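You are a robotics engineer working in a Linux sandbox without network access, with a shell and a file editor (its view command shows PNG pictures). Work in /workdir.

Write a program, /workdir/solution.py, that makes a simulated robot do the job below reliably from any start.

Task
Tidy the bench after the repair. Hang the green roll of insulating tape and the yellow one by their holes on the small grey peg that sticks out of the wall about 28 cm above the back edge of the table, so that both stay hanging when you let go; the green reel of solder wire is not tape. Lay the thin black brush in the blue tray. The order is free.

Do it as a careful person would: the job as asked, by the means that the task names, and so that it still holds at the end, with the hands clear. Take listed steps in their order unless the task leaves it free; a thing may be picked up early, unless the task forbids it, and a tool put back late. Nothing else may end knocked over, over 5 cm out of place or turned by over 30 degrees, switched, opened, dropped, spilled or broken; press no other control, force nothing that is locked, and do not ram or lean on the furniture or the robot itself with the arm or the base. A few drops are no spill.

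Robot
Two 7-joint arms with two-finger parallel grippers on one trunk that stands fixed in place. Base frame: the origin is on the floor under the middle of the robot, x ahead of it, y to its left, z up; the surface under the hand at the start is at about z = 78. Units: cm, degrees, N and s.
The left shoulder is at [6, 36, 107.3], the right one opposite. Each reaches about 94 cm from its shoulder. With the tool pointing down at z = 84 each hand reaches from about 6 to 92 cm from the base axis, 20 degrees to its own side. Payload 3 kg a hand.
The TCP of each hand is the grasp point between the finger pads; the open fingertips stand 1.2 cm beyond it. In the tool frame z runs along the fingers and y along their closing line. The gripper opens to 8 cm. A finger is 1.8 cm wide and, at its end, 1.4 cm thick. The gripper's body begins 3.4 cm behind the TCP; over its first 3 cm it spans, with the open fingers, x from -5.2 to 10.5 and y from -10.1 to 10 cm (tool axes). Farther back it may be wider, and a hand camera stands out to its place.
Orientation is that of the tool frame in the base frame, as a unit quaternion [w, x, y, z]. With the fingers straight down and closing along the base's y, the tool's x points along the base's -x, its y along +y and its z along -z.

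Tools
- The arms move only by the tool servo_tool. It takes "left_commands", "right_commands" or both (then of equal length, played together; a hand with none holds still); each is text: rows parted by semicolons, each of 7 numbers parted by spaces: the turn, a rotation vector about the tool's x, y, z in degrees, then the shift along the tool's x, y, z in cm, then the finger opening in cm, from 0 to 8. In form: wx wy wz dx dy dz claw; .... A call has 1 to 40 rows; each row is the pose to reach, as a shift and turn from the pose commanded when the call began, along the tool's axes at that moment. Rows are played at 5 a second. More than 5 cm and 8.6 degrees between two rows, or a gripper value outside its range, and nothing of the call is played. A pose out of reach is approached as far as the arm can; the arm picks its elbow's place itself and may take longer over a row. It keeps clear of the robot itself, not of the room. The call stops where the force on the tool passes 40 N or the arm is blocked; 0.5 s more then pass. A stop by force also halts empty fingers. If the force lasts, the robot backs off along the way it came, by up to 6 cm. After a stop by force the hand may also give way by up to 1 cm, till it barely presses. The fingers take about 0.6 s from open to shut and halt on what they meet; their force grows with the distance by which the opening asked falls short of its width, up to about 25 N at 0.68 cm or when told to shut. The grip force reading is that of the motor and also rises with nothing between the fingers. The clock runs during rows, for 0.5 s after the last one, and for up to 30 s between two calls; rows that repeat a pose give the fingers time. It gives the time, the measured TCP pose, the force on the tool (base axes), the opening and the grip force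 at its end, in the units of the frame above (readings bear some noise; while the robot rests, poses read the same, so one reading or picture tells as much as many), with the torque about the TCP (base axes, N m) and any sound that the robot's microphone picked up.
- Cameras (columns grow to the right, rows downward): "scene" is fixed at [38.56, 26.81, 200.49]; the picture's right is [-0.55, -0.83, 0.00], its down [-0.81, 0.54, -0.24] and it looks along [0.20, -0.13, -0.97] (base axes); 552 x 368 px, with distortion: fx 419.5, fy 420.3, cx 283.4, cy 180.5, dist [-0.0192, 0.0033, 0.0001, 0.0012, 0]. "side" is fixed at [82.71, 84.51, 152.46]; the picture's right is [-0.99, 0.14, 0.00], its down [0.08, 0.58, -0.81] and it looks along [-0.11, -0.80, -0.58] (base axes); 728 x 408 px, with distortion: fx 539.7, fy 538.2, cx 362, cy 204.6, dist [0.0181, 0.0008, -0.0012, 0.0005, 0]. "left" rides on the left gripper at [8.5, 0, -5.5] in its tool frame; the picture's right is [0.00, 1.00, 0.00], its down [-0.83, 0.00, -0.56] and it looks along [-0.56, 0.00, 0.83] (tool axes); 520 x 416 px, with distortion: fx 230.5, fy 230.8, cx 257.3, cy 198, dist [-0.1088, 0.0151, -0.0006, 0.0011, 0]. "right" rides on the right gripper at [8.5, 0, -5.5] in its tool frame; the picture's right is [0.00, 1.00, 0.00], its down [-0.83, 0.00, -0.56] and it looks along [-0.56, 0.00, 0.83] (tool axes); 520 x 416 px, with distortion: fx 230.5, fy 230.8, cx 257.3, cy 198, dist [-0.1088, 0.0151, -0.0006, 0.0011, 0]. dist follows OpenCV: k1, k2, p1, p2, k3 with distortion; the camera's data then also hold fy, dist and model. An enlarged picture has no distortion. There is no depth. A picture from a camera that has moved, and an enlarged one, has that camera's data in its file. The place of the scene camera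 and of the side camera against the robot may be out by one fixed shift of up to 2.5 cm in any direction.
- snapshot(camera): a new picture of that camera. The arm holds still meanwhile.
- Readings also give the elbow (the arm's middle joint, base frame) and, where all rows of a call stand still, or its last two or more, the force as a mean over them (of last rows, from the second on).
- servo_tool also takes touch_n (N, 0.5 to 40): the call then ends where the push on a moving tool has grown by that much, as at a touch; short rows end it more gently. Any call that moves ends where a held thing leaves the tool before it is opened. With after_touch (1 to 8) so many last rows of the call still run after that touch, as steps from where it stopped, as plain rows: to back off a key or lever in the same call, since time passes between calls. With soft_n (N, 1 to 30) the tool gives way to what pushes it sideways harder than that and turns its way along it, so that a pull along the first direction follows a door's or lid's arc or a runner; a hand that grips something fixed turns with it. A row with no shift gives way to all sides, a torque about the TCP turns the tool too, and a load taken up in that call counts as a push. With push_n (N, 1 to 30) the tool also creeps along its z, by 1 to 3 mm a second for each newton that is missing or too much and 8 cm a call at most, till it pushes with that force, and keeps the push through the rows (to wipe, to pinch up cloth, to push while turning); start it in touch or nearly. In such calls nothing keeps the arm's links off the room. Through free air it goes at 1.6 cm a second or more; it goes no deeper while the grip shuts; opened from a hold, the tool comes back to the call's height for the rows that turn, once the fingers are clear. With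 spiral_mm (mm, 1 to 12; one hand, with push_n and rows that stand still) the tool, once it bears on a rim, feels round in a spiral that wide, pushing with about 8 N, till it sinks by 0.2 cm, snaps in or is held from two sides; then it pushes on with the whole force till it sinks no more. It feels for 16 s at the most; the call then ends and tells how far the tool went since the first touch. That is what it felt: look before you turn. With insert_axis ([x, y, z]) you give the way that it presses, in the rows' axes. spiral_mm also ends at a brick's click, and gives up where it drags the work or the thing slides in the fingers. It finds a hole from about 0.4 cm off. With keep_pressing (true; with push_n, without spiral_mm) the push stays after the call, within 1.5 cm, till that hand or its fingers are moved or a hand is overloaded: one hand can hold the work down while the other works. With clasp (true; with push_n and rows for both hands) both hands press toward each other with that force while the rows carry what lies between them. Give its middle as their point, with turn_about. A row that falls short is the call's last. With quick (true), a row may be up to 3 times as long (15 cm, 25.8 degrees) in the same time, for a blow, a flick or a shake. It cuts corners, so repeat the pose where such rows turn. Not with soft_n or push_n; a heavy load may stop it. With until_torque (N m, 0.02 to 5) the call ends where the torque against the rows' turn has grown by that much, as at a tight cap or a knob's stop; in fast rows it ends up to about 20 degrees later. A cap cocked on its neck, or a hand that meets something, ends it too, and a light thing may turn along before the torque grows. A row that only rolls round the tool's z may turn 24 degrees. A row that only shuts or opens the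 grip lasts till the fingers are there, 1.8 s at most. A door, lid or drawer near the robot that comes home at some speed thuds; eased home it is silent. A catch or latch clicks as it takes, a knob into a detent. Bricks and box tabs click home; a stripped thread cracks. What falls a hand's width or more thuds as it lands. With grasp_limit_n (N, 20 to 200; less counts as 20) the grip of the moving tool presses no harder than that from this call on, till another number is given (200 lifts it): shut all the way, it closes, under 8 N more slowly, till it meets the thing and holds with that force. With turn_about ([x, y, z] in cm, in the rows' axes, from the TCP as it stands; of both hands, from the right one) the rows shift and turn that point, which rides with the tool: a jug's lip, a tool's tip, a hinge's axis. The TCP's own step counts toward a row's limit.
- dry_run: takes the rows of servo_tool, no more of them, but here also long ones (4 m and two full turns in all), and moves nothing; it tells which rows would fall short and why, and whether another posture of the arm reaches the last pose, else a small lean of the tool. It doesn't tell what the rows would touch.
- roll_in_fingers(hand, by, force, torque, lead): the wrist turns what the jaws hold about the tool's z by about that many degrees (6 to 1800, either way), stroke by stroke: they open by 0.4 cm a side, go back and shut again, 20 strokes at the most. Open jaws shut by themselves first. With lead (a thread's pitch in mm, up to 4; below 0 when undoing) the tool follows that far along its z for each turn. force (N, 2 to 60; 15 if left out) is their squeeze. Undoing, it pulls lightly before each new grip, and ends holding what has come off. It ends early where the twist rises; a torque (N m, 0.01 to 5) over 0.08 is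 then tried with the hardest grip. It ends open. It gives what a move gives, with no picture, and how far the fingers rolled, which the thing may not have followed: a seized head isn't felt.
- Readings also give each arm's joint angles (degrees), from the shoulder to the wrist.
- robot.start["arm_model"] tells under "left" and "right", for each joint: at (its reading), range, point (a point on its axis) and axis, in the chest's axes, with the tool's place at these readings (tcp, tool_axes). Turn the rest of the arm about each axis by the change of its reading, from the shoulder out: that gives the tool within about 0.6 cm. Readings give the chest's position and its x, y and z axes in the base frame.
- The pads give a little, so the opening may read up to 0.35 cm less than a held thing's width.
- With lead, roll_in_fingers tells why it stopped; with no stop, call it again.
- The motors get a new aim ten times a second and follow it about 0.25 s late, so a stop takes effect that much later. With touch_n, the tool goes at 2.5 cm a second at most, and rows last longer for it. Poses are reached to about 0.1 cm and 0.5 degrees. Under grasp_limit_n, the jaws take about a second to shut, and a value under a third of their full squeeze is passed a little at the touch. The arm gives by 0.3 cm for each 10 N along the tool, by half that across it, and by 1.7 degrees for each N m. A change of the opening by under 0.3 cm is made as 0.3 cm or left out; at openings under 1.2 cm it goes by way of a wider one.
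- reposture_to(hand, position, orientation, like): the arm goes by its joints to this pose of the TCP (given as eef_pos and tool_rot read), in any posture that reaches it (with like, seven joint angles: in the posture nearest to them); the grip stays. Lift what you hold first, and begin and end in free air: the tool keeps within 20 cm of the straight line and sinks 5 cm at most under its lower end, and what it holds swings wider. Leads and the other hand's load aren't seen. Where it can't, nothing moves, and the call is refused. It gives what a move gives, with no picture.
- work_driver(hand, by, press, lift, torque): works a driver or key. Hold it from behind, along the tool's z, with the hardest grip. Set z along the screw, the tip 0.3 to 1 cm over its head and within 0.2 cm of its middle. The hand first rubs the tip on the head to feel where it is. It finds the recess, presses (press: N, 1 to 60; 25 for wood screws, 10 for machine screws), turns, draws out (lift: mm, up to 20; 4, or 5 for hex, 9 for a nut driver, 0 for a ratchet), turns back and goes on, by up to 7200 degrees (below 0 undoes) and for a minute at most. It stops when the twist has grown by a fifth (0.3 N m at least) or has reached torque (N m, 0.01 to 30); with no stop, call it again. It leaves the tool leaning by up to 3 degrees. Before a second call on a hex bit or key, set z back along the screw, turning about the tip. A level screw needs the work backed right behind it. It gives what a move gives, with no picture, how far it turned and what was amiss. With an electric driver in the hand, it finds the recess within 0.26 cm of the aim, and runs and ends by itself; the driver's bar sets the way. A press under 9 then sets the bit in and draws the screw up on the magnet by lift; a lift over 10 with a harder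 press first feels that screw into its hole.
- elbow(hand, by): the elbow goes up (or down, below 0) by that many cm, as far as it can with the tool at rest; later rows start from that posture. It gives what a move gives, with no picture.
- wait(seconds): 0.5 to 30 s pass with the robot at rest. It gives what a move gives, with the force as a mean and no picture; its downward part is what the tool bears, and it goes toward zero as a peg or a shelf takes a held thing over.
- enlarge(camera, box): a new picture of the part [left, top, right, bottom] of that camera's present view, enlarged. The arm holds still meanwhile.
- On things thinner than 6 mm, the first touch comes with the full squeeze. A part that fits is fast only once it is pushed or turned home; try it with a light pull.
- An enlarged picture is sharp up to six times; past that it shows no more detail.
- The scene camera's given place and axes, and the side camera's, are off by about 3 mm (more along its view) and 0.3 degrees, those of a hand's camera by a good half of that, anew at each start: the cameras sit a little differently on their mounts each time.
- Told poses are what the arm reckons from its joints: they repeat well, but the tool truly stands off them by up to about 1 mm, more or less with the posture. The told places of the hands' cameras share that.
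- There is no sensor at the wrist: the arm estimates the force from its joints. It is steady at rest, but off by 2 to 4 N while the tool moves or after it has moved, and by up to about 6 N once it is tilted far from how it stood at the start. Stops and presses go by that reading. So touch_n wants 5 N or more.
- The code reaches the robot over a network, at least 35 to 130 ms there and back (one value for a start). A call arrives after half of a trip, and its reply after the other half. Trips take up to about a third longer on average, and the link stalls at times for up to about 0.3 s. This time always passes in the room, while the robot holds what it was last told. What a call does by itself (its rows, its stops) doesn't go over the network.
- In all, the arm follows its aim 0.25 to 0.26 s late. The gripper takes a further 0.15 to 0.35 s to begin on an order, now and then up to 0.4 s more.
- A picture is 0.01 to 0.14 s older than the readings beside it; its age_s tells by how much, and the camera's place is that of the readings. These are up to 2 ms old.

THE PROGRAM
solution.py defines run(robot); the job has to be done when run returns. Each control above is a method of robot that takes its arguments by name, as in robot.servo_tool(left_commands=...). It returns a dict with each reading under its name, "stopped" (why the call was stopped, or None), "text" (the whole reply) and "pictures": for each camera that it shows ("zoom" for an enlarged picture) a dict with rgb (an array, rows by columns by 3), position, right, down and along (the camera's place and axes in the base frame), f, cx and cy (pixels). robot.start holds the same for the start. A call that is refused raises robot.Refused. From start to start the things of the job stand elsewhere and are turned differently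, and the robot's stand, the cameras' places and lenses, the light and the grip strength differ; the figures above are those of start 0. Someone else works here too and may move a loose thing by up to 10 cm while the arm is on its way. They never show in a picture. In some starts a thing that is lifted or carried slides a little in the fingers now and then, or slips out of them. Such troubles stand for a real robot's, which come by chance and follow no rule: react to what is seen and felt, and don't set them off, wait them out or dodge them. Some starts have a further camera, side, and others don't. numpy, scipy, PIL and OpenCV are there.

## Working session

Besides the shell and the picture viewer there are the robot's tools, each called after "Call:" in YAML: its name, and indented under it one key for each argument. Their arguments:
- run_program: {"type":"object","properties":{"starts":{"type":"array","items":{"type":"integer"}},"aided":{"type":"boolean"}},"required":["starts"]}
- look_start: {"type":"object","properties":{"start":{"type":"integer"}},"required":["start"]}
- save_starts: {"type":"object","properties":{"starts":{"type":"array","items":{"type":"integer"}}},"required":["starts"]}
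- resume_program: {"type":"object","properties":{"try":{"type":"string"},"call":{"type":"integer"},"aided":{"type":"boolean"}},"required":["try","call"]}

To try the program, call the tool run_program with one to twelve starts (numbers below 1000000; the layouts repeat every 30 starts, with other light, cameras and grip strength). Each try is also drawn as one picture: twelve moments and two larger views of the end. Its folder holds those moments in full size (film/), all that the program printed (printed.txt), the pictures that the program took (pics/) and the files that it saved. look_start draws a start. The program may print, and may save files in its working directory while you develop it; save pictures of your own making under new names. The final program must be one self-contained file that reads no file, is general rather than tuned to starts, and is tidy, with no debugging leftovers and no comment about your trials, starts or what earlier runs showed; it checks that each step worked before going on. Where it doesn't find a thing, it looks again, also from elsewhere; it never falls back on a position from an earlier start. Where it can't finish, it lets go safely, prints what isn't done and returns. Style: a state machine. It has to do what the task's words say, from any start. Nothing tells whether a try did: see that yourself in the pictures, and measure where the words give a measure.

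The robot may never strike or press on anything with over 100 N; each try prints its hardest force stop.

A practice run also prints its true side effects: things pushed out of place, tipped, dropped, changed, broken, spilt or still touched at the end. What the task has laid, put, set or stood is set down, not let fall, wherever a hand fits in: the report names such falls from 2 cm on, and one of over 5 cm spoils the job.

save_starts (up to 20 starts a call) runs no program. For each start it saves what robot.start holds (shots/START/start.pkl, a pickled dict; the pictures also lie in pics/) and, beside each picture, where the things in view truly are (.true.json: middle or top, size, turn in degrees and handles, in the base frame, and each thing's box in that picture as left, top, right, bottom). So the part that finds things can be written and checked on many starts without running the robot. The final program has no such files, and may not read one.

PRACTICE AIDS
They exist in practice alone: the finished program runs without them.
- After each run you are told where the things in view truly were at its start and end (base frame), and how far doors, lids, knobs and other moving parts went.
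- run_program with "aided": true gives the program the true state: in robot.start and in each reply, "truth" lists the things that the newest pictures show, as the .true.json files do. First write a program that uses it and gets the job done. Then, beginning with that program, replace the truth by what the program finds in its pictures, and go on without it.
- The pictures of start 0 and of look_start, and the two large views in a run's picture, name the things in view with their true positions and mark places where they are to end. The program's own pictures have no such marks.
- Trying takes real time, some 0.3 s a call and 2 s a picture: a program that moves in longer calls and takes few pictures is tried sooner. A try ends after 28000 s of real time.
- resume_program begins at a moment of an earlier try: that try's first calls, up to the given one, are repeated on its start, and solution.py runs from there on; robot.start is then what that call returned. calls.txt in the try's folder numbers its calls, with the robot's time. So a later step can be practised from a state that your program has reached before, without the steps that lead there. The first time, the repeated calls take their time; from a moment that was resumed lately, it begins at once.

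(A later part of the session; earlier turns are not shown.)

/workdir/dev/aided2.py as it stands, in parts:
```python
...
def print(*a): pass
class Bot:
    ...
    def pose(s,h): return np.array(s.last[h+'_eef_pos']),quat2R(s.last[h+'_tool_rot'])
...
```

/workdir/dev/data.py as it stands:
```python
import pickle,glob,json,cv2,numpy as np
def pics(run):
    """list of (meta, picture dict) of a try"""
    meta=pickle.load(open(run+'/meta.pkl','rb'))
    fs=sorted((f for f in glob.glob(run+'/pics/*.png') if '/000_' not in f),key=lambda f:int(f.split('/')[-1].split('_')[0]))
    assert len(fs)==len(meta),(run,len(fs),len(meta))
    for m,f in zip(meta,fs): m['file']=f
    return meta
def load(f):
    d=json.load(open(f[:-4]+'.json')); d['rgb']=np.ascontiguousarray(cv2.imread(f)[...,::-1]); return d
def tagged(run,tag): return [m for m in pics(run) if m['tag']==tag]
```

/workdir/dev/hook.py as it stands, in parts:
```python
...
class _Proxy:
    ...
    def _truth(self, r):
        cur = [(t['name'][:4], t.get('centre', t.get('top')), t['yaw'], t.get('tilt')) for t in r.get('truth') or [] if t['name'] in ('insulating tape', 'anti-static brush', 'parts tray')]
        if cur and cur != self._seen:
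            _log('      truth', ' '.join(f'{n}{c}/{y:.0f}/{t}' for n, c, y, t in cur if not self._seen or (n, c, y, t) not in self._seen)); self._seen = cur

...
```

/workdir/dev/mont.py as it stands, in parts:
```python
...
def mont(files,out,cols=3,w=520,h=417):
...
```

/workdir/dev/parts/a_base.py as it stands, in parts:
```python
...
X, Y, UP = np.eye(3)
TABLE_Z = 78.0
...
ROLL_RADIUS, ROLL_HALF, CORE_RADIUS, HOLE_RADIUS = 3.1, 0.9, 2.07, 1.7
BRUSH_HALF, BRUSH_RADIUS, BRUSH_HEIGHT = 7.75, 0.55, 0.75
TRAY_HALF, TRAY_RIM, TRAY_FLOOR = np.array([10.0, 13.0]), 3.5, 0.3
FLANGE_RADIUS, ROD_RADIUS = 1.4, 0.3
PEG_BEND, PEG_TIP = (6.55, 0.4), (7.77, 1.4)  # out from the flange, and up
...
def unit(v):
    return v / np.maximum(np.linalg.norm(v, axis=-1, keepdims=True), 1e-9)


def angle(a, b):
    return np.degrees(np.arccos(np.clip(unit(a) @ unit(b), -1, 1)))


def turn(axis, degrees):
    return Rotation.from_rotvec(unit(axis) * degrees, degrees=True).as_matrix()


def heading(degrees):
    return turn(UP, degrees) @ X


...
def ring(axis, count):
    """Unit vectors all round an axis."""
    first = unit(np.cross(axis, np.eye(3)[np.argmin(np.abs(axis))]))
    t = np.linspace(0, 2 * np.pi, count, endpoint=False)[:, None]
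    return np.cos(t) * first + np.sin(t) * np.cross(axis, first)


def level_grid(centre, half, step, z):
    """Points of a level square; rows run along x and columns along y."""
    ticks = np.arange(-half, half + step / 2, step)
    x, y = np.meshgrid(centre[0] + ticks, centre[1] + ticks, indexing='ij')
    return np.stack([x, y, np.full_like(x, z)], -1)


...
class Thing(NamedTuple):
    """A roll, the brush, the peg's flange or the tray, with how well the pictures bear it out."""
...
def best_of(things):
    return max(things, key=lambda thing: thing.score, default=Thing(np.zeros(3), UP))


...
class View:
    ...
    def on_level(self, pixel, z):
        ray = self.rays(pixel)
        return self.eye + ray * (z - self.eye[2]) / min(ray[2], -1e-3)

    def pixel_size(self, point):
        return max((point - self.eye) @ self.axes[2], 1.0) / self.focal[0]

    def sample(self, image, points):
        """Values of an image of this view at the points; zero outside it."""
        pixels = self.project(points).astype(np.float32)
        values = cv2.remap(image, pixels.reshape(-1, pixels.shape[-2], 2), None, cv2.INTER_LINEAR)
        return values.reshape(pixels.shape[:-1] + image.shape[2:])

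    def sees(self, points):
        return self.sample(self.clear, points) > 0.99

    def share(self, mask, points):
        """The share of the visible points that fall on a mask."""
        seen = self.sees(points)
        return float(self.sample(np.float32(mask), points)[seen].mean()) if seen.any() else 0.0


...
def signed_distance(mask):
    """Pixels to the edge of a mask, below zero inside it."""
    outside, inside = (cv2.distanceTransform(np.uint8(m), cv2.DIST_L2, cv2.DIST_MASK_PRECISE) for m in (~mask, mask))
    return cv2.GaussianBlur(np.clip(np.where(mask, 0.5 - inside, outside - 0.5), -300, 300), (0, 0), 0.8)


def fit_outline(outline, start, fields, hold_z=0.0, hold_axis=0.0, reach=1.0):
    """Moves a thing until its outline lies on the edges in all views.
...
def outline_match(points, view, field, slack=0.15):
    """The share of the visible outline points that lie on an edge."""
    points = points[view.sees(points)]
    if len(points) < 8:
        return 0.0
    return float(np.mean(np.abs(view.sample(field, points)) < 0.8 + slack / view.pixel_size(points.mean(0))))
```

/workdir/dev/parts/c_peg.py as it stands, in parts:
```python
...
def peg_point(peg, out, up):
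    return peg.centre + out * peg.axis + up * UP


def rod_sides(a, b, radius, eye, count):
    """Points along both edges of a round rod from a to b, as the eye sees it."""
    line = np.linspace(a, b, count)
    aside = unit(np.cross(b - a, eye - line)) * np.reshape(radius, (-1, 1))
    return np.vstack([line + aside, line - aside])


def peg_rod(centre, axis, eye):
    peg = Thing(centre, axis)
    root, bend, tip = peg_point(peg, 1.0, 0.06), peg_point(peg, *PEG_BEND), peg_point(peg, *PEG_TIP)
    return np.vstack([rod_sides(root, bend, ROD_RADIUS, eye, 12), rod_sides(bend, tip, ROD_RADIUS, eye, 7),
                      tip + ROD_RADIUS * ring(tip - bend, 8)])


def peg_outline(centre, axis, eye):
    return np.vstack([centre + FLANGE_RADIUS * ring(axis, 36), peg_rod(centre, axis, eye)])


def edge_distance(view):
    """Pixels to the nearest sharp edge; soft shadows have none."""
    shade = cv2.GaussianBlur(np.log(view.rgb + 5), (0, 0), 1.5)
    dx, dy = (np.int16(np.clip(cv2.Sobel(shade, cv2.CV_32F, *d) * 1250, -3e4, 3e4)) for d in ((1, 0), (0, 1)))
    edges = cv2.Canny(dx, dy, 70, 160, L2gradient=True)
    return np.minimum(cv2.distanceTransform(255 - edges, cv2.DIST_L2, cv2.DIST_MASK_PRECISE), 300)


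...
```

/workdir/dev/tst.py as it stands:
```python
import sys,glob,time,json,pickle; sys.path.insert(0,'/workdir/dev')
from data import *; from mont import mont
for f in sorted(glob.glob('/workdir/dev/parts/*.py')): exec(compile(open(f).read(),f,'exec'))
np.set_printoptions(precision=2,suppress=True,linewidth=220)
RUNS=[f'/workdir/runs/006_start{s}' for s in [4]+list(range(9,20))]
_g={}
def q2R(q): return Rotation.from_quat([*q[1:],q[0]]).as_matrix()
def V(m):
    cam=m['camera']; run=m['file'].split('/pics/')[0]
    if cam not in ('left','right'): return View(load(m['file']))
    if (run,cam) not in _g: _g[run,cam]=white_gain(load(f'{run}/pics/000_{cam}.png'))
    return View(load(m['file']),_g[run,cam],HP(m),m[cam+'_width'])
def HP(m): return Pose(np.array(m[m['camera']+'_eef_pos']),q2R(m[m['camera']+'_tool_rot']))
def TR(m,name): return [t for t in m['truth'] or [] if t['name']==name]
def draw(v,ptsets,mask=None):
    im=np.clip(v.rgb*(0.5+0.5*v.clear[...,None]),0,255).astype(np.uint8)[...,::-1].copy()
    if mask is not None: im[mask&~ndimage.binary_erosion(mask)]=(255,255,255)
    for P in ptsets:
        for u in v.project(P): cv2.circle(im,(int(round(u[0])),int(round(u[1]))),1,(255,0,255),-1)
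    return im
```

View /workdir/view/m.png

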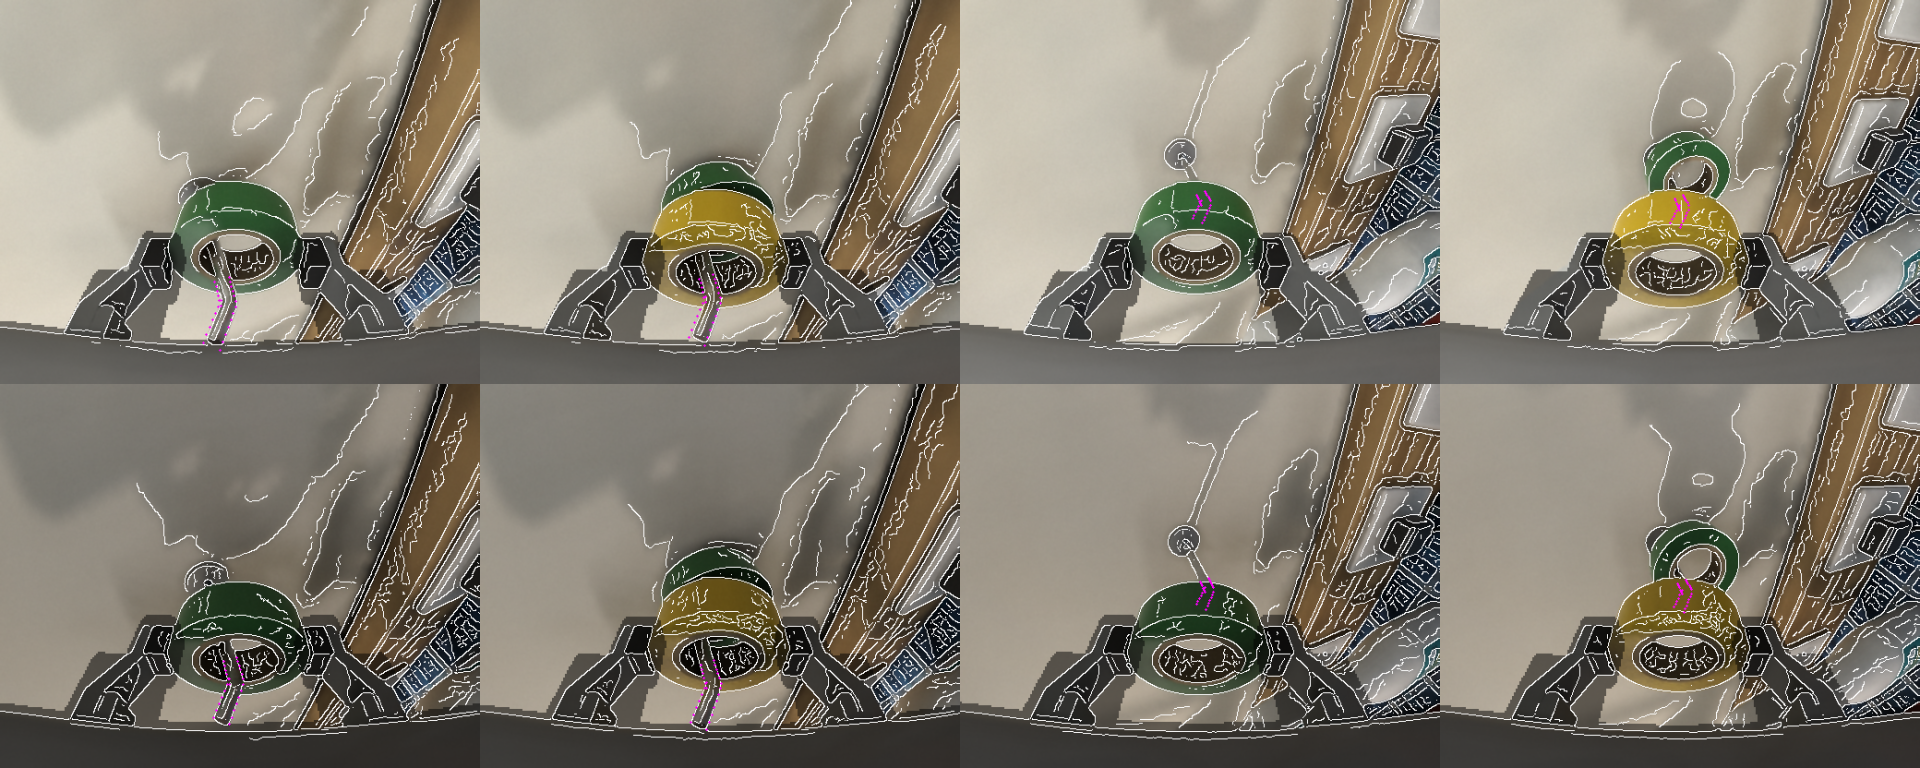

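```bash
cd /workdir && cat > /tmp/a.py <<'E'
exec(open('/workdir/dev/tst.py').read())
rows=[]
def black(view):
    r,g,b=np.moveaxis(view.rgb,-1,0); L=view.rgb.mean(-1); med=np.median(L[view.clear>0])
    return (b-r)/(b+r+10), L/med
for run in RUNS:
    M=pics(run); G=lambda t:[m for m in M if m['tag']==t][0]; row=[]
    for tag in ('front','brush','bhover','blaid'):
        m=G(tag); v=V(m); t=TR(m,'anti-static brush')[0]; a=heading(t['yaw']); n=np.cross(UP,a)
        s,w=np.meshgrid(np.arange(-10,10,.05),np.arange(-2,2,.05)); P=np.array(t['centre'])+s[...,None]*a+w[...,None]*n+[0,0,.15]
        im=v.sample(v.rgb,P); bl,L=black(v); bl=v.sample(bl,P); L=v.sample(L,P)
        q=np.maximum(bl/.12,L/.9)
        o=np.vstack([im[...,::-1],np.repeat(np.clip(q*128,0,255)[...,None],3,2)]).clip(0,255).astype(np.uint8)
        o[80:][(q<1)&~ndimage.binary_erosion(q<1)]=(0,0,255)
        o[:,45]=o[:,355]=(0,255,0)
        row.append(o)
        if tag=='brush': print(run[-7:],((q<1).sum(0)*.05)[45:360:15], np.median(L[35:45,60:340]).round(2))
    rows.append(np.hstack(row))
cv2.imwrite('/workdir/view/m.png',np.vstack(rows[::2]+rows[-1:]))
E
time python3 /tmp/a.py
```

```text
_start4 [0.95 1.05 1.   1.05 1.05 1.05 1.05 1.1  1.15 1.05 1.   0.9  0.95 1.05 0.95 1.   1.45 1.45 1.45 1.65 1.35] 0.64
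_start9 [0.   0.9  0.85 0.9  1.1  1.25 1.05 0.9  0.9  0.95 0.8  0.95 0.95 0.85 0.85 1.   0.9  1.25 1.25 1.25 1.3 ] 0.44
start10 [0.   0.95 0.85 0.95 0.85 0.9  1.05 1.2  1.1  1.   0.95 1.   1.05 0.95 0.9  0.95 1.   1.3  1.3  1.35 1.3 ] 0.53
start11 [0.75 1.05 0.95 1.   0.95 0.95 0.95 1.4  1.55 1.35 1.1  1.1  0.95 1.   0.95 0.95 1.25 1.35 1.4  1.4  1.4 ] 0.56
start12 [0.75 1.05 1.   0.95 0.95 0.95 0.95 1.   0.9  0.85 0.9  0.9  0.9  0.9  0.9  0.95 0.9  1.35 1.45 1.35 1.35] 0.6
start13 [1.   1.25 1.   0.95 0.95 0.95 1.   1.   0.95 0.95 1.05 1.05 1.05 1.   1.2  1.1  1.4  1.55 1.45 1.4  1.3 ] 0.49
start14 [0.1  1.15 1.1  1.1  1.15 0.95 0.95 0.95 1.   0.9  0.95 1.05 1.   1.   1.25 0.95 1.25 1.5  1.4  1.4  1.35] 0.45
start15 [0.65 1.   1.   1.   1.   1.1  0.95 1.05 1.   1.   1.05 1.45 1.   0.95 1.   1.1  1.15 1.35 1.4  1.4  1.35] 0.5
start16 [1.35 1.15 1.05 1.05 1.   0.95 0.9  0.95 1.   0.95 0.95 0.9  0.95 1.05 1.1  1.2  1.5  1.4  1.45 1.45 1.5 ] 0.47
start17 [0.6  1.15 1.   0.95 0.95 1.45 1.15 1.25 1.1  1.   1.05 1.   0.95 1.1  1.   1.1  0.95 1.4  1.4  1.4  1.35] 0.52
start18 [0.9  1.15 1.1  1.   1.05 1.5  1.1  0.95 1.45 0.95 0.95 0.95 0.95 0.95 0.95 0.95 1.05 1.45 1.8  1.55 1.65] 0.48
start19 [0.8  0.95 1.   1.   0.85 0.9  0.9  0.85 0.9  0.95 0.95 0.9  0.85 1.   1.   0.9  1.   1.35 1.3  1.3  1.25] 0.48
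real	0m5.463s
user	0m5.384s
sys	0m0.225s
```

View /workdir/view/m.png

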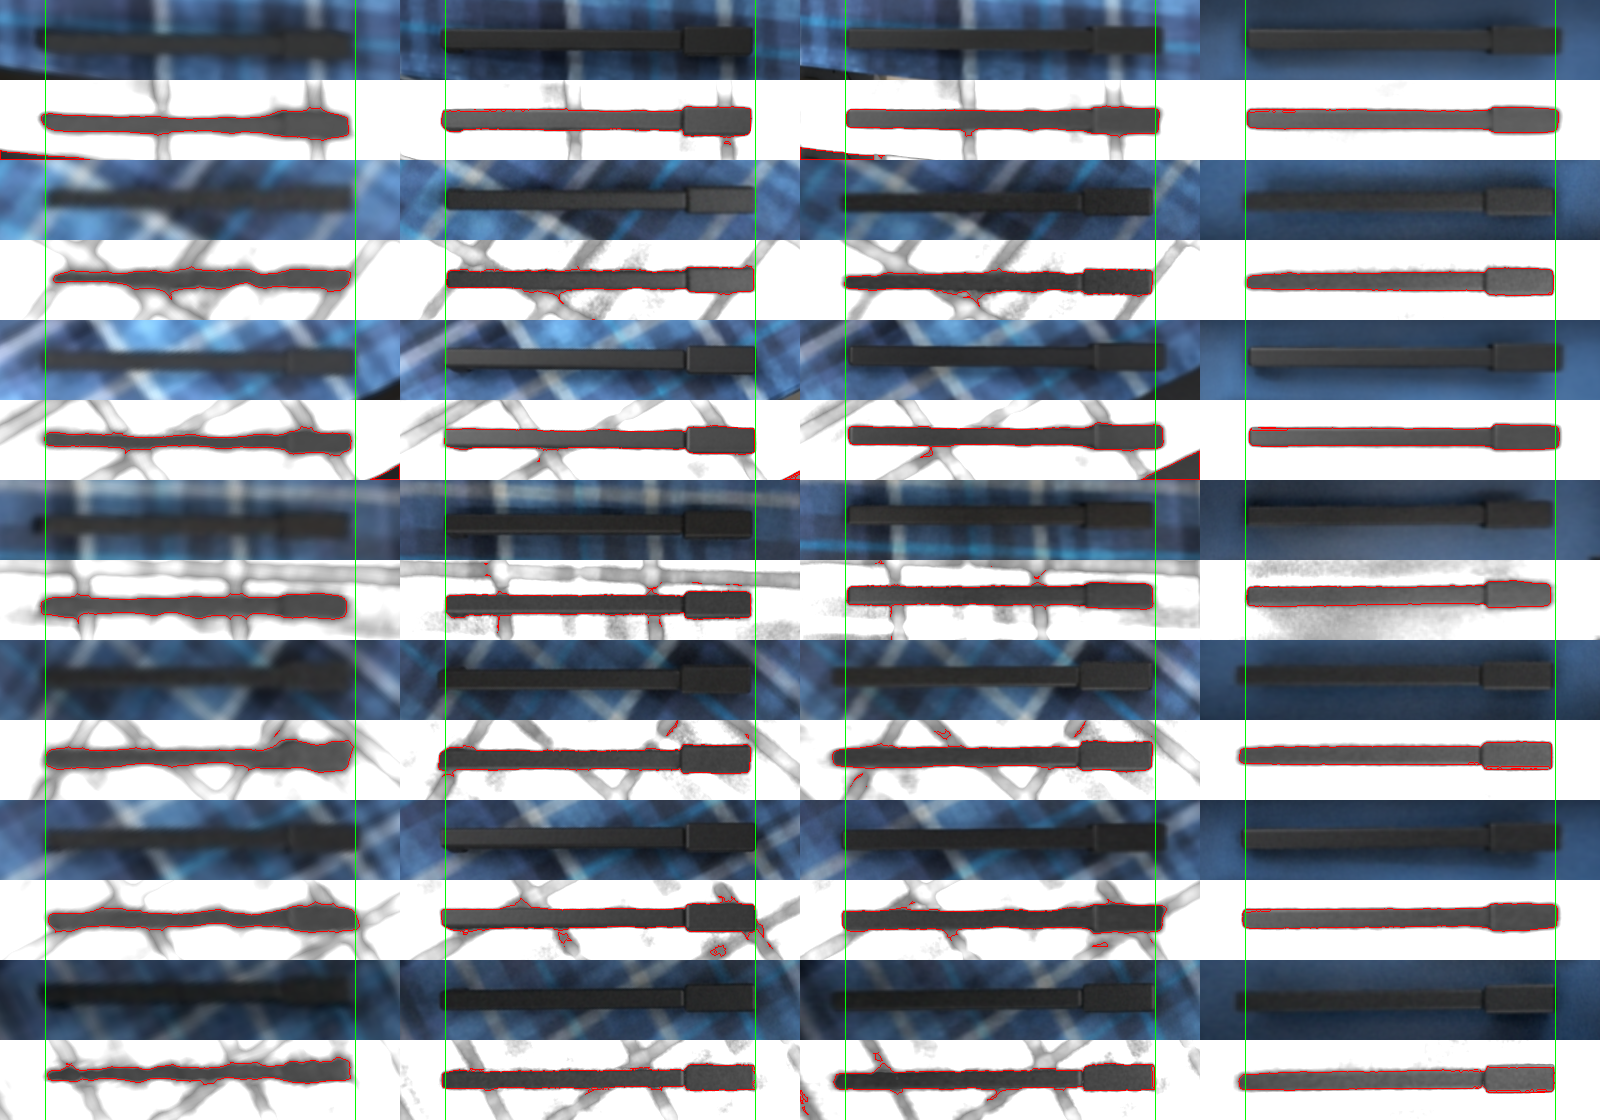

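```bash
cd /workdir && python3 - <<'E'
p='/workdir/dev/parts/a_base.py'; s=open(p).read()
s=s.replace('BRUSH_HALF, BRUSH_RADIUS, BRUSH_HEIGHT = 7.75, 0.55, 0.75','BRUSH_HALF, BRUSH_NECK, HANDLE_RADIUS, HEAD_RADIUS, BRUSH_HEIGHT = 7.75, 4.3, 0.48, 0.7, 0.8')
s=s.replace('''def level_grid(centre, half, step, z):
    """Points of a level square; rows run along x and columns along y."""
    ticks = np.arange(-half, half + step / 2, step)
    x, y = np.meshgrid(centre[0] + ticks, centre[1] + ticks, indexing='ij')
    return np.stack([x, y, np.full_like(x, z)], -1)
''','''def square(half, step):
    """The offsets (x, y, 0) of a square grid; rows run along x and columns along y."""
    ticks = step * np.arange(-round(half / step), round(half / step) + 1)
    return np.stack(np.meshgrid(ticks, ticks, [0.0], indexing='ij'), -1)[:, :, 0]


def at_height(place, z):
    return np.array([place[0], place[1], z], float)


def rod_sides(a, b, radius, eye, count):
    """Points along both edges of a round rod from a to b, as the eye sees it."""
    line = np.linspace(a, b, count)
    aside = radius * unit(np.cross(b - a, eye - line))
    return np.vstack([line + aside, line - aside])
''')
s=s.replace('''    def sees(self, points):''','''    def blueness(self):
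        red, _, blue = np.moveaxis(self.rgb, -1, 0)
        return (blue - red) / (blue + red + 10)

    def sees(self, points):''')
s+='''

class Finder:
    """Fits a kind of thing to its colour in some views. Subclasses give `masks`, `outline` and `rate`."""

    def __init__(self, views):
        self.views = views
        self.field_sets = [[(view, signed_distance(mask)) for view, mask in zip(views, masks)]
                           for masks in zip(*map(self.masks, views))]

    def fit(self, guess, **options):
        """The best fit from a guess; the first kind of mask is trusted most."""
        fits = []
        for rank, fields in enumerate(self.field_sets):
            thing = fit_outline(self.outline, guess, fields, **options)
            marks, weights = np.transpose([self.rate(thing, view, field) for view, field in fields])
            score = marks @ weights / max(weights.sum(), 1e-6)
            fits.append(thing._replace(score=score * (0.94 if rank else 1.0)))
            if score > 0.9:
                break
        return best_of(fits)

    def along_sight(self, place, z):
        """Where a thing that the first view shows at `place` would be if it were at height z."""
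        eye = self.views[0].eye
        return eye + (place - eye) * (z - eye[2]) / (place[2] - eye[2])
'''
open(p,'w').write(s)

p='/workdir/dev/parts/c_peg.py'; s=open(p).read()
a=s.index('def rod_sides'); b=s.index('def peg_rod'); c=s.index('def edge_distance')
s=s[:a]+'''def peg_outline(centre, axis, eye):
    peg = Thing(centre, axis)
    root, bend, tip = peg_point(peg, 1.0, 0.06), peg_point(peg, *PEG_BEND), peg_point(peg, *PEG_TIP)
    return np.vstack([centre + FLANGE_RADIUS * ring(axis, 36), rod_sides(root, bend, ROD_RADIUS, eye, 12),
                      rod_sides(bend, tip, ROD_RADIUS, eye, 7), tip + ROD_RADIUS * ring(tip - bend, 8)])


'''+s[c:]
open(p,'w').write(s)
E
cat > dev/parts/b_roll.py <<'E'


# ---------------------------------------------------------------- the rolls

def near_face(centre, axis, eye):
    """The middle of the roll's face that is turned to the eye."""
    return centre + ROLL_HALF * axis * np.sign((eye - centre) @ axis + 1e-9)


def roll_silhouette(centre, axis, eye):
    out = ring(axis, 60)
    wall_seen = out @ (eye - centre) > ROLL_RADIUS
    rims = []
    for side in (axis, -axis):
        face_seen = side @ (eye - centre) > ROLL_HALF
        rims.append(centre + ROLL_HALF * side + ROLL_RADIUS * out[wall_seen != face_seen])
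    return np.vstack(rims)


def roll_core(centre, axis, eye):
    return near_face(centre, axis, eye) + CORE_RADIUS * ring(axis, 40)


class RollFinder(Finder):
    """Finds the roll of one colour: a ring of tape of the right size round a card core."""

    def __init__(self, views, colour):
        self.colour = colour
        super().__init__(views)

    def masks(self, view):
        """A strict mask of the tape's colour, and a loose one for where its gloss pales it."""
        red, green, blue = np.moveaxis(view.rgb, -1, 0)
        if self.colour == 'green':
            depth = (green - np.maximum(red, blue)) / (green + 6)
            return depth > 0.14, depth > 0.06
        depth = (np.minimum(red, green) - blue) / (np.minimum(red, green) + 6) * (green < 1.15 * red)
        return (depth > 0.46) & (green > 0.7 * red), (depth > 0.34) & (green > 0.75 * red)

    @staticmethod
    def outline(centre, axis, eye):
        if abs(unit(eye - centre) @ axis) < 0.2:
            return roll_silhouette(centre, axis, eye)
        return np.vstack([roll_silhouette(centre, axis, eye), roll_core(centre, axis, eye)])

    @staticmethod
    def rate(roll, view, field):
        """How well a view shows the roll's rim, tape and core (0 to 1), and how much that view counts."""
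        shape = roll.centre, roll.axis, view.eye
        facing = abs(unit(view.eye - roll.centre) @ roll.axis)
        face, out = near_face(*shape), ring(roll.axis, 40)
        seen = view.sees(face + ROLL_RADIUS * out).mean()
        if facing < 0.2 or seen < 0.4:
            return 0.0, 0.0
        tape = view.share(field < 0, face + (ROLL_RADIUS + CORE_RADIUS) / 2 * out)
        hollow = view.share(field > 0, face + 0.8 * HOLE_RADIUS * out)
        card = view.share(view.blueness() < -0.04, face + (CORE_RADIUS + HOLE_RADIUS) / 2 * out)
        rim = outline_match(roll_silhouette(*shape), view, field)
        core = outline_match(roll_core(*shape), view, field)
        return np.sqrt(rim * core * tape * hollow) * (0.6 + 0.4 * card), facing * seen

    def patches(self, near, within):
        """Where the patches of the colour, and the holes in them, would lie at the height of `near`."""
        places = []
        for view, field in self.field_sets[0][:2]:
            _, labels, stats, middles = cv2.connectedComponentsWithStats(np.uint8((field < 0) & (view.clear > 0)))
            for label in np.flatnonzero(stats[1:, cv2.CC_STAT_AREA] >= 30) + 1:
                holes, count = ndimage.label(ndimage.binary_fill_holes(labels == label) & (field > 0))
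                hole_middles = [np.argwhere(holes == hole).mean(0)[::-1] for hole in range(1, min(count, 4) + 1)]
                for pixel in [middles[label], *hole_middles]:
                    place = view.on_level(pixel, near[2])
                    large = stats[label, cv2.CC_STAT_AREA] * view.pixel_size(place) ** 2 > 4
                    new = all(np.linalg.norm(place - other) > 1.2 for other in places)
                    if large and new and np.linalg.norm(place - near) < within:
                        places.append(place)
        return places

    def search(self, near, within):
        """The best roll round a place on the bench: lying flat on the table, or else in any pose."""
        places = self.patches(at_height(near, TABLE_Z + 1.5), within)
        best = best_of(self.fit(Thing(at_height(place, TABLE_Z + ROLL_HALF), UP), hold_z=1e3, hold_axis=1e4)
                       for place in places)
        if best.score > 0.85:
            return best
        poses = [(2.5, UP), (6.5, UP)]
        poses += [(2.0, turn(heading(yaw), 30) @ UP) for yaw in range(0, 360, 120)]
        poses += [(ROLL_RADIUS, turn(heading(yaw), 75) @ UP) for yaw in range(0, 360, 60)]
        for place, (height, axis) in itertools.product(places, poses):
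            roll = self.fit(Thing(self.along_sight(place, TABLE_Z + height), axis), reach=1.5)
            if roll.score > best.score + 0.03 and roll.centre[2] > TABLE_Z:
                best = roll
        return best._replace(axis=best.axis * np.sign(best.axis[2] + 1e-9))
E
cat > dev/parts/d_brush.py <<'E'


# ---------------------------------------------------------------- the brush

def brush_sides(centre, axis, eye):
    tail, neck, head = (centre + along * axis for along in (0.3 - BRUSH_HALF, BRUSH_NECK, BRUSH_HALF - 0.3))
    return np.vstack([rod_sides(tail, neck - 0.4 * axis, HANDLE_RADIUS, eye, 22),
                      rod_sides(neck + 0.4 * axis, head, HEAD_RADIUS, eye, 10)])


def brush_ends(centre, axis, eye):
    across = np.linspace(-0.3, 0.3, 5)[:, None] * unit(np.cross(axis, eye - centre))
    return np.vstack([centre - BRUSH_HALF * axis + across, centre + BRUSH_HALF * axis + across])


class BrushFinder(Finder):
    """Finds the brush: a straight black bar of the right length with a wider head. Its axis runs to the head."""

    @staticmethod
    def masks(view):
        blueness, light = view.blueness(), view.rgb.mean(-1)
        light = light / max(np.median(light[view.clear > 0]), 1) if view.clear.any() else light
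        return [(blueness > -0.2) & (blueness < blue) & (light < bright)
                for blue, bright in ((0.12, 0.9), (0.11, 1.4), (0.06, 0.75))]

    @staticmethod
    def outline(centre, axis, eye):
        return np.vstack([brush_sides(centre, axis, eye), brush_ends(centre, axis, eye)])

    @staticmethod
    def rate(brush, view, field):
        """How well a view shows the brush's body, sides and ends (0 to 1), and how much that view counts."""
        shape = brush.centre, brush.axis, view.eye
        spine = brush.centre + np.linspace(0.4 - BRUSH_HALF, BRUSH_HALF - 0.4, 40)[:, None] * brush.axis
        seen = view.sees(spine).mean()
        if seen < 0.3:
            return 0.0, 0.0
        body = view.share(field < 0, spine)
        sides = outline_match(brush_sides(*shape), view, field, 0.1)
        ends = outline_match(brush_ends(*shape), view, field, 0.5)
        return body ** 2 * sides * (0.6 + 0.4 * ends), seen

    def bars(self, near, within, count=4):
        """The places on the table that look most like a lone black bar."""
        view, field = self.field_sets[0][0]
        grid = at_height(near, TABLE_Z + BRUSH_HEIGHT) + square(within + BRUSH_HALF, 0.25)
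        black = view.sample(np.float32(field < 0) * view.clear, grid)
        offsets, yaws, responses = square(BRUSH_HALF + 2, 0.25), np.arange(0, 180, 3), []
        for yaw in yaws:
            along, across = np.abs(offsets @ heading(yaw)), np.abs(offsets @ heading(yaw + 90))
            parts = ((1.0, (along < BRUSH_HALF) & (across < 0.45)),
                     (-0.9, (along < BRUSH_HALF) & (np.abs(across - 1.3) < 0.4)),
                     (-0.3, (np.abs(along - BRUSH_HALF - 0.9) < 0.6) & (across < 0.6)))
            responses.append(cv2.filter2D(black, -1, np.float32(sum(w * part / part.sum() for w, part in parts)),
                                          borderType=cv2.BORDER_CONSTANT))
        best, which = np.max(responses, 0), np.argmax(responses, 0)
        peaks = (best == ndimage.maximum_filter(best, 25)) & (best > 0.25)
        bars = [Thing(grid[i, j], heading(yaws[which[i, j]]), best[i, j]) for i, j in np.argwhere(peaks)]
        return sorted(bars, key=lambda bar: -bar.score)[:count]

    def fit_bar(self, bar):
        """The brush where a bar was seen: lying on the table, or else propped on something."""
        best = best_of(self.fit(bar._replace(axis=way * bar.axis), hold_z=1e3, hold_axis=1e5) for way in (1, -1))
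        if best.score > 0.85 or len(self.views) == 1:
            return best
        raised = [Thing(self.along_sight(bar.centre, TABLE_Z + height), way * bar.axis)
                  for height in (1.0, 2.5, 4.5) for way in (1, -1)]
        free = best_of(self.fit(guess) for guess in raised)
        return free if free.score > best.score + 0.04 and free.centre[2] > TABLE_Z else best

    def search(self, near, within):
        return best_of(self.fit_bar(bar) for bar in self.bars(near, within))


# ---------------------------------------------------------------- the tray

def tray_axes(tray):
    """Columns: across the tray, along it, and up."""
    return np.stack([tray.axis, np.cross(UP, tray.axis), UP], 1)


def match_tray(view, near, within, yaws, step):
    """The best place for the tray's rim: plain blue inside it, and the patterned cloth just outside."""
    offsets = np.abs(square(TRAY_HALF[1] + 2, step)[..., :2]) - TRAY_HALF
    inside = offsets.max(-1) < -0.5
    blue = np.float32(view.blueness() > 0.15) * view.clear
    trays = []
    for yaw in yaws:
        grid = at_height(near, TABLE_Z + TRAY_RIM) + square(within + TRAY_HALF[1] + 2, step) @ turn(UP, yaw).T
        shade = cv2.GaussianBlur(np.log(view.sample(view.rgb, grid).mean(-1) + 10), (0, 0), 0.2 / step)
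        rough = [np.clip(np.abs(slope) / 0.15, 0, 1) for slope in np.gradient(shade, step)]
        layers = [(view.sample(blue, grid) * (1 - np.maximum(*rough)), inside / inside.sum())]
        for run in (0, 1):
            beyond = offsets[..., 1 - run]
            band = (np.abs(beyond) < 1.3) & (offsets[..., run] < -2)
            layers.append((rough[run], band * np.clip(beyond / step, -1, 1) / band.sum()))
        response = sum(cv2.filter2D(np.float32(layer), -1, np.float32(kernel), borderType=cv2.BORDER_CONSTANT)
                       for layer, kernel in layers)
        peak = np.unravel_index(np.argmax(response), response.shape)
        trays.append(Thing(grid[peak], heading(yaw), float(response[peak])))
    return best_of(trays)


def search_tray(view, near, within):
    rough = match_tray(view, near, within, np.arange(-90, 90, 6), 0.4)
    yaw = np.degrees(np.arctan2(rough.axis[1], rough.axis[0]))
    return match_tray(view, rough.centre, 2, yaw + np.arange(-5, 6), 0.15)
E
cat > /tmp/a.py <<'E'
exec(open('/workdir/dev/tst.py').read())
ims=[]
for run in RUNS:
    M=pics(run); G=lambda t:[m for m in M if m['tag']==t][0]; o=[]; t0=time.time()
    for tag,within in (('front',45),('brush',6),('bhover',6),('blow',0),('blifted',0),('bdown',0),('traydone',12)):
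        m=G(tag); v=V(m); t=TR(m,'anti-static brush')[0]; F=BrushFinder([v]); T=Thing(np.array(t['centre']),heading(t['yaw']))
        if within:
            bars=F.bars(T.centre if within<40 else [38,-10],within); fits=[F.fit_bar(b) for b in bars]; r=best_of(fits)
            x=f'({bars[0].score:.2f};{max([0]+[b.score for b in bars[1:]]):.2f} fp{max([0]+[f.score for f in fits if np.linalg.norm(f.centre-T.centre)>3]):.2f})'
        else: r=F.fit(T,hold_z=10,hold_axis=100); x=f'dz{r.centre[2]-T.centre[2]:.1f}'
        o.append(f'{r.score:.2f} {np.linalg.norm((r.centre-T.centre)[:2]):.1f}/{angle(r.axis,T.axis):.0f} {x}')
        if run[-2:]=='19': ims.append(draw(v,[F.outline(r.centre,r.axis,v.eye)],F.masks(v)[0]))
    print(run[-7:],' | '.join(o),f'{time.time()-t0:.0f}s')
for run in RUNS:
    M=pics(run); G=lambda t:[m for m in M if m['tag']==t][0]; o=[]; t0=time.time()
    for tag,within in (('front',40),('tray',6),('traydone',6),('rolls',30)):
        m=G(tag); v=V(m); T=np.array([t for t in TR(G('front'),'parts tray') if 'top' in t][0]['top'])
        r=search_tray(v,T if within<10 else [38,-10] if tag=='front' else [70,20],within)
        o.append(f'{r.score:.2f} {(r.centre-T)[:2]} {angle(r.axis,X):.0f}')
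        if run[-2:]=='19' and tag=='tray': ims.append(draw(v,[r.centre+(np.linspace(a,b,30)*[10,13,0])@tray_axes(r).T for a,b in (((1,1,0),(1,-1,0)),((1,1,0),(-1,1,0)),((-1,-1,0),(1,-1,0)),((-1,-1,0),(-1,1,0)))]))
    print(run[-7:],' | '.join(o),f'{time.time()-t0:.0f}s')
mont(ims,'/workdir/view/m.png',4,480,384)
E
time python3 /tmp/a.py
```

```text
_start4 0.98 0.3/0 (0.85;0.73 fp0.43) | 1.00 0.2/0 (0.98;0.43 fp0.30) | 0.98 0.1/0 (1.00;0.43 fp0.21) | 0.98 0.0/0 dz0.0 | 1.00 0.1/0 dz0.0 | 0.94 0.1/0 dz0.0 | 1.00 0.2/1 (1.00;1.00 fp0.42) 2s
_start9 0.98 0.1/0 (0.83;0.78 fp0.83) | 1.00 0.2/0 (0.94;0.00 fp0.00) | 1.00 0.3/0 (0.95;0.64 fp0.32) | 0.91 0.3/0 dz0.0 | 0.70 0.2/0 dz0.0 | 0.90 0.2/0 dz0.0 | 1.00 0.3/0 (1.00;1.00 fp0.47) 2s
start10 0.75 27.7/4 (0.77;0.61 fp0.75) | 0.97 0.0/0 (0.95;0.00 fp0.00) | 0.98 0.2/0 (0.92;0.51 fp0.28) | 0.97 0.1/0 dz0.0 | 0.60 0.2/0 dz-0.0 | 0.94 0.1/0 dz0.0 | 1.00 0.1/0 (1.00;1.00 fp0.44) 2s
start11 0.98 0.3/0 (0.86;0.62 fp0.73) | 0.97 0.1/0 (0.93;0.00 fp0.00) | 0.97 0.1/0 (0.95;0.00 fp0.00) | 0.97 0.1/0 dz0.0 | 1.00 0.1/0 dz0.0 | 0.94 0.2/0 dz0.0 | 1.00 0.1/0 (1.00;0.60 fp0.46) 2s
start12 0.86 0.1/0 (0.74;0.53 fp0.59) | 1.00 0.1/0 (0.95;0.43 fp0.38) | 1.00 0.3/0 (0.96;0.47 fp0.38) | 0.97 0.2/0 dz0.0 | 0.82 0.2/1 dz0.0 | 0.94 0.3/0 dz0.0 | 1.00 0.1/0 (1.00;0.91 fp0.42) 2s
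start13 0.98 0.4/0 (0.89;0.78 fp0.84) | 0.97 0.2/0 (0.98;0.88 fp0.53) | 0.98 0.2/0 (0.95;0.53 fp0.28) | 0.88 0.1/1 dz0.0 | 0.97 0.2/1 dz0.0 | 1.00 0.1/0 dz0.0 | 1.00 0.2/0 (1.00;0.61 fp0.62) 3s
start14 1.00 0.4/0 (0.87;0.81 fp0.80) | 0.98 0.2/0 (0.96;0.48 fp0.25) | 1.00 0.2/0 (0.98;0.30 fp0.06) | 1.00 0.2/0 dz0.0 | 0.93 0.2/0 dz-0.0 | 0.88 0.3/0 dz-0.0 | 1.00 0.3/0 (1.00;0.48 fp0.47) 2s
start15 0.91 0.2/0 (0.84;0.65 fp0.72) | 0.98 0.1/0 (0.99;0.00 fp0.00) | 0.98 0.1/0 (0.98;0.54 fp0.55) | 0.98 0.1/0 dz0.0 | 0.97 0.1/0 dz0.0 | 0.91 0.2/0 dz0.0 | 1.00 0.0/0 (1.00;1.00 fp0.54) 2s
start16 1.00 0.2/1 (0.87;0.73 fp0.71) | 0.97 0.3/0 (0.98;0.28 fp0.04) | 1.00 0.2/0 (0.97;0.00 fp0.00) | 0.93 0.3/1 dz0.0 | 0.89 0.3/1 dz0.0 | 1.00 0.3/1 dz0.0 | 1.00 0.2/0 (1.00;0.90 fp0.45) 2s
start17 1.00 0.1/0 (0.87;0.85 fp0.63) | 0.95 0.1/0 (0.96;0.00 fp0.00) | 0.98 0.2/0 (0.96;0.00 fp0.00) | 0.92 0.2/0 dz0.0 | 1.00 0.2/0 dz0.0 | 0.94 0.1/1 dz0.0 | 1.00 0.2/1 (1.00;1.00 fp0.43) 2s
start18 1.00 0.1/0 (0.84;0.64 fp0.50) | 0.97 0.1/0 (0.95;0.00 fp0.00) | 0.98 0.2/0 (0.94;0.00 fp0.00) | 0.94 0.2/0 dz0.0 | 1.00 0.2/0 dz0.0 | 0.89 0.1/1 dz0.0 | 1.00 0.2/0 (1.00;1.00 fp0.44) 2s
start19 0.88 28.6/63 (0.76;0.75 fp0.88) | 1.00 0.1/1 (0.92;0.25 fp0.24) | 1.00 0.1/1 (0.93;0.38 fp0.28) | 0.98 0.2/1 dz0.0 | 0.93 0.2/0 dz0.0 | 1.00 0.2/0 dz0.0 | 0.94 0.2/0 (1.00;1.00 fp0.65) 3s
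_start4 0.86 [-0.15 -0.2 ] 0 | 0.88 [-0.15 -0.15] 0 | 0.85 [-0.15 -0.15] 0 | 0.24 [49.84 38.19] 73 3s
_start9 0.85 [-0.   -0.15] 1 | 0.86 [ 0.  -0.1] 0 | 0.81 [ 0.  -0.1] 0 | 0.27 [60.15 43.6 ] 0 3s
start10 0.77 [-0.15  0.35] 1 | 0.85 [0. 0.] 0 | 0.82 [0. 0.] 0 | 0.24 [55.45 87.39] 88 3s
start11 0.76 [-0.15  0.2 ] 0 | 0.85 [-0.15 -0.15] 0 | 0.80 [-0.15 -0.15] 0 | 0.28 [60.6  43.53] 2 3s
start12 0.78 [0.  0.2] 0 | 0.87 [0.15 0.  ] 0 | 0.85 [0. 0.] 0 | 0.28 [60.76 43.51] 3 3s
start13 0.88 [-0.4  0.2] 0 | 0.89 [-0.25  0.15] 0 | 0.84 [-0.25  0.  ] 0 | 0.24 [55.75 86.25] 90 3s
start14 0.91 [-0.25  0.05] 0 | 0.89 [-0.15 -0.15] 0 | 0.81 [-0.15 -0.15] 0 | 0.24 [49.09 40.11] 89 3s
start15 0.82 [-0.15  0.2 ] 0 | 0.92 [-0.15  0.  ] 0 | 0.85 [-0.15  0.15] 0 | 0.24 [45.99 38.41] 72 3s
start16 0.81 [-0.15  0.6 ] 0 | 0.88 [0.   0.15] 0 | 0.85 [0.   0.25] 0 | 0.23 [49.99 43.41] 14 3s
start17 0.75 [0.  0.2] 0 | 0.85 [ 0.   -0.15] 0 | 0.81 [ 0.   -0.15] 0 | 0.24 [45.86 38.88] 65 3s
start18 0.72 [ 0.15 -0.25] 0 | 0.85 [ 0.15 -0.15] 0 | 0.82 [ 0.15 -0.15] 0 | 0.26 [60.4 43.8] 1 3s
start19 0.80 [0.   0.05] 0 | 0.88 [0.  0.1] 0 | 0.83 [0.   0.15] 0 | 0.27 [52.55 43.8 ] 0 3s
real	1m4.712s
user	1m3.301s
sys	0m1.613s
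```

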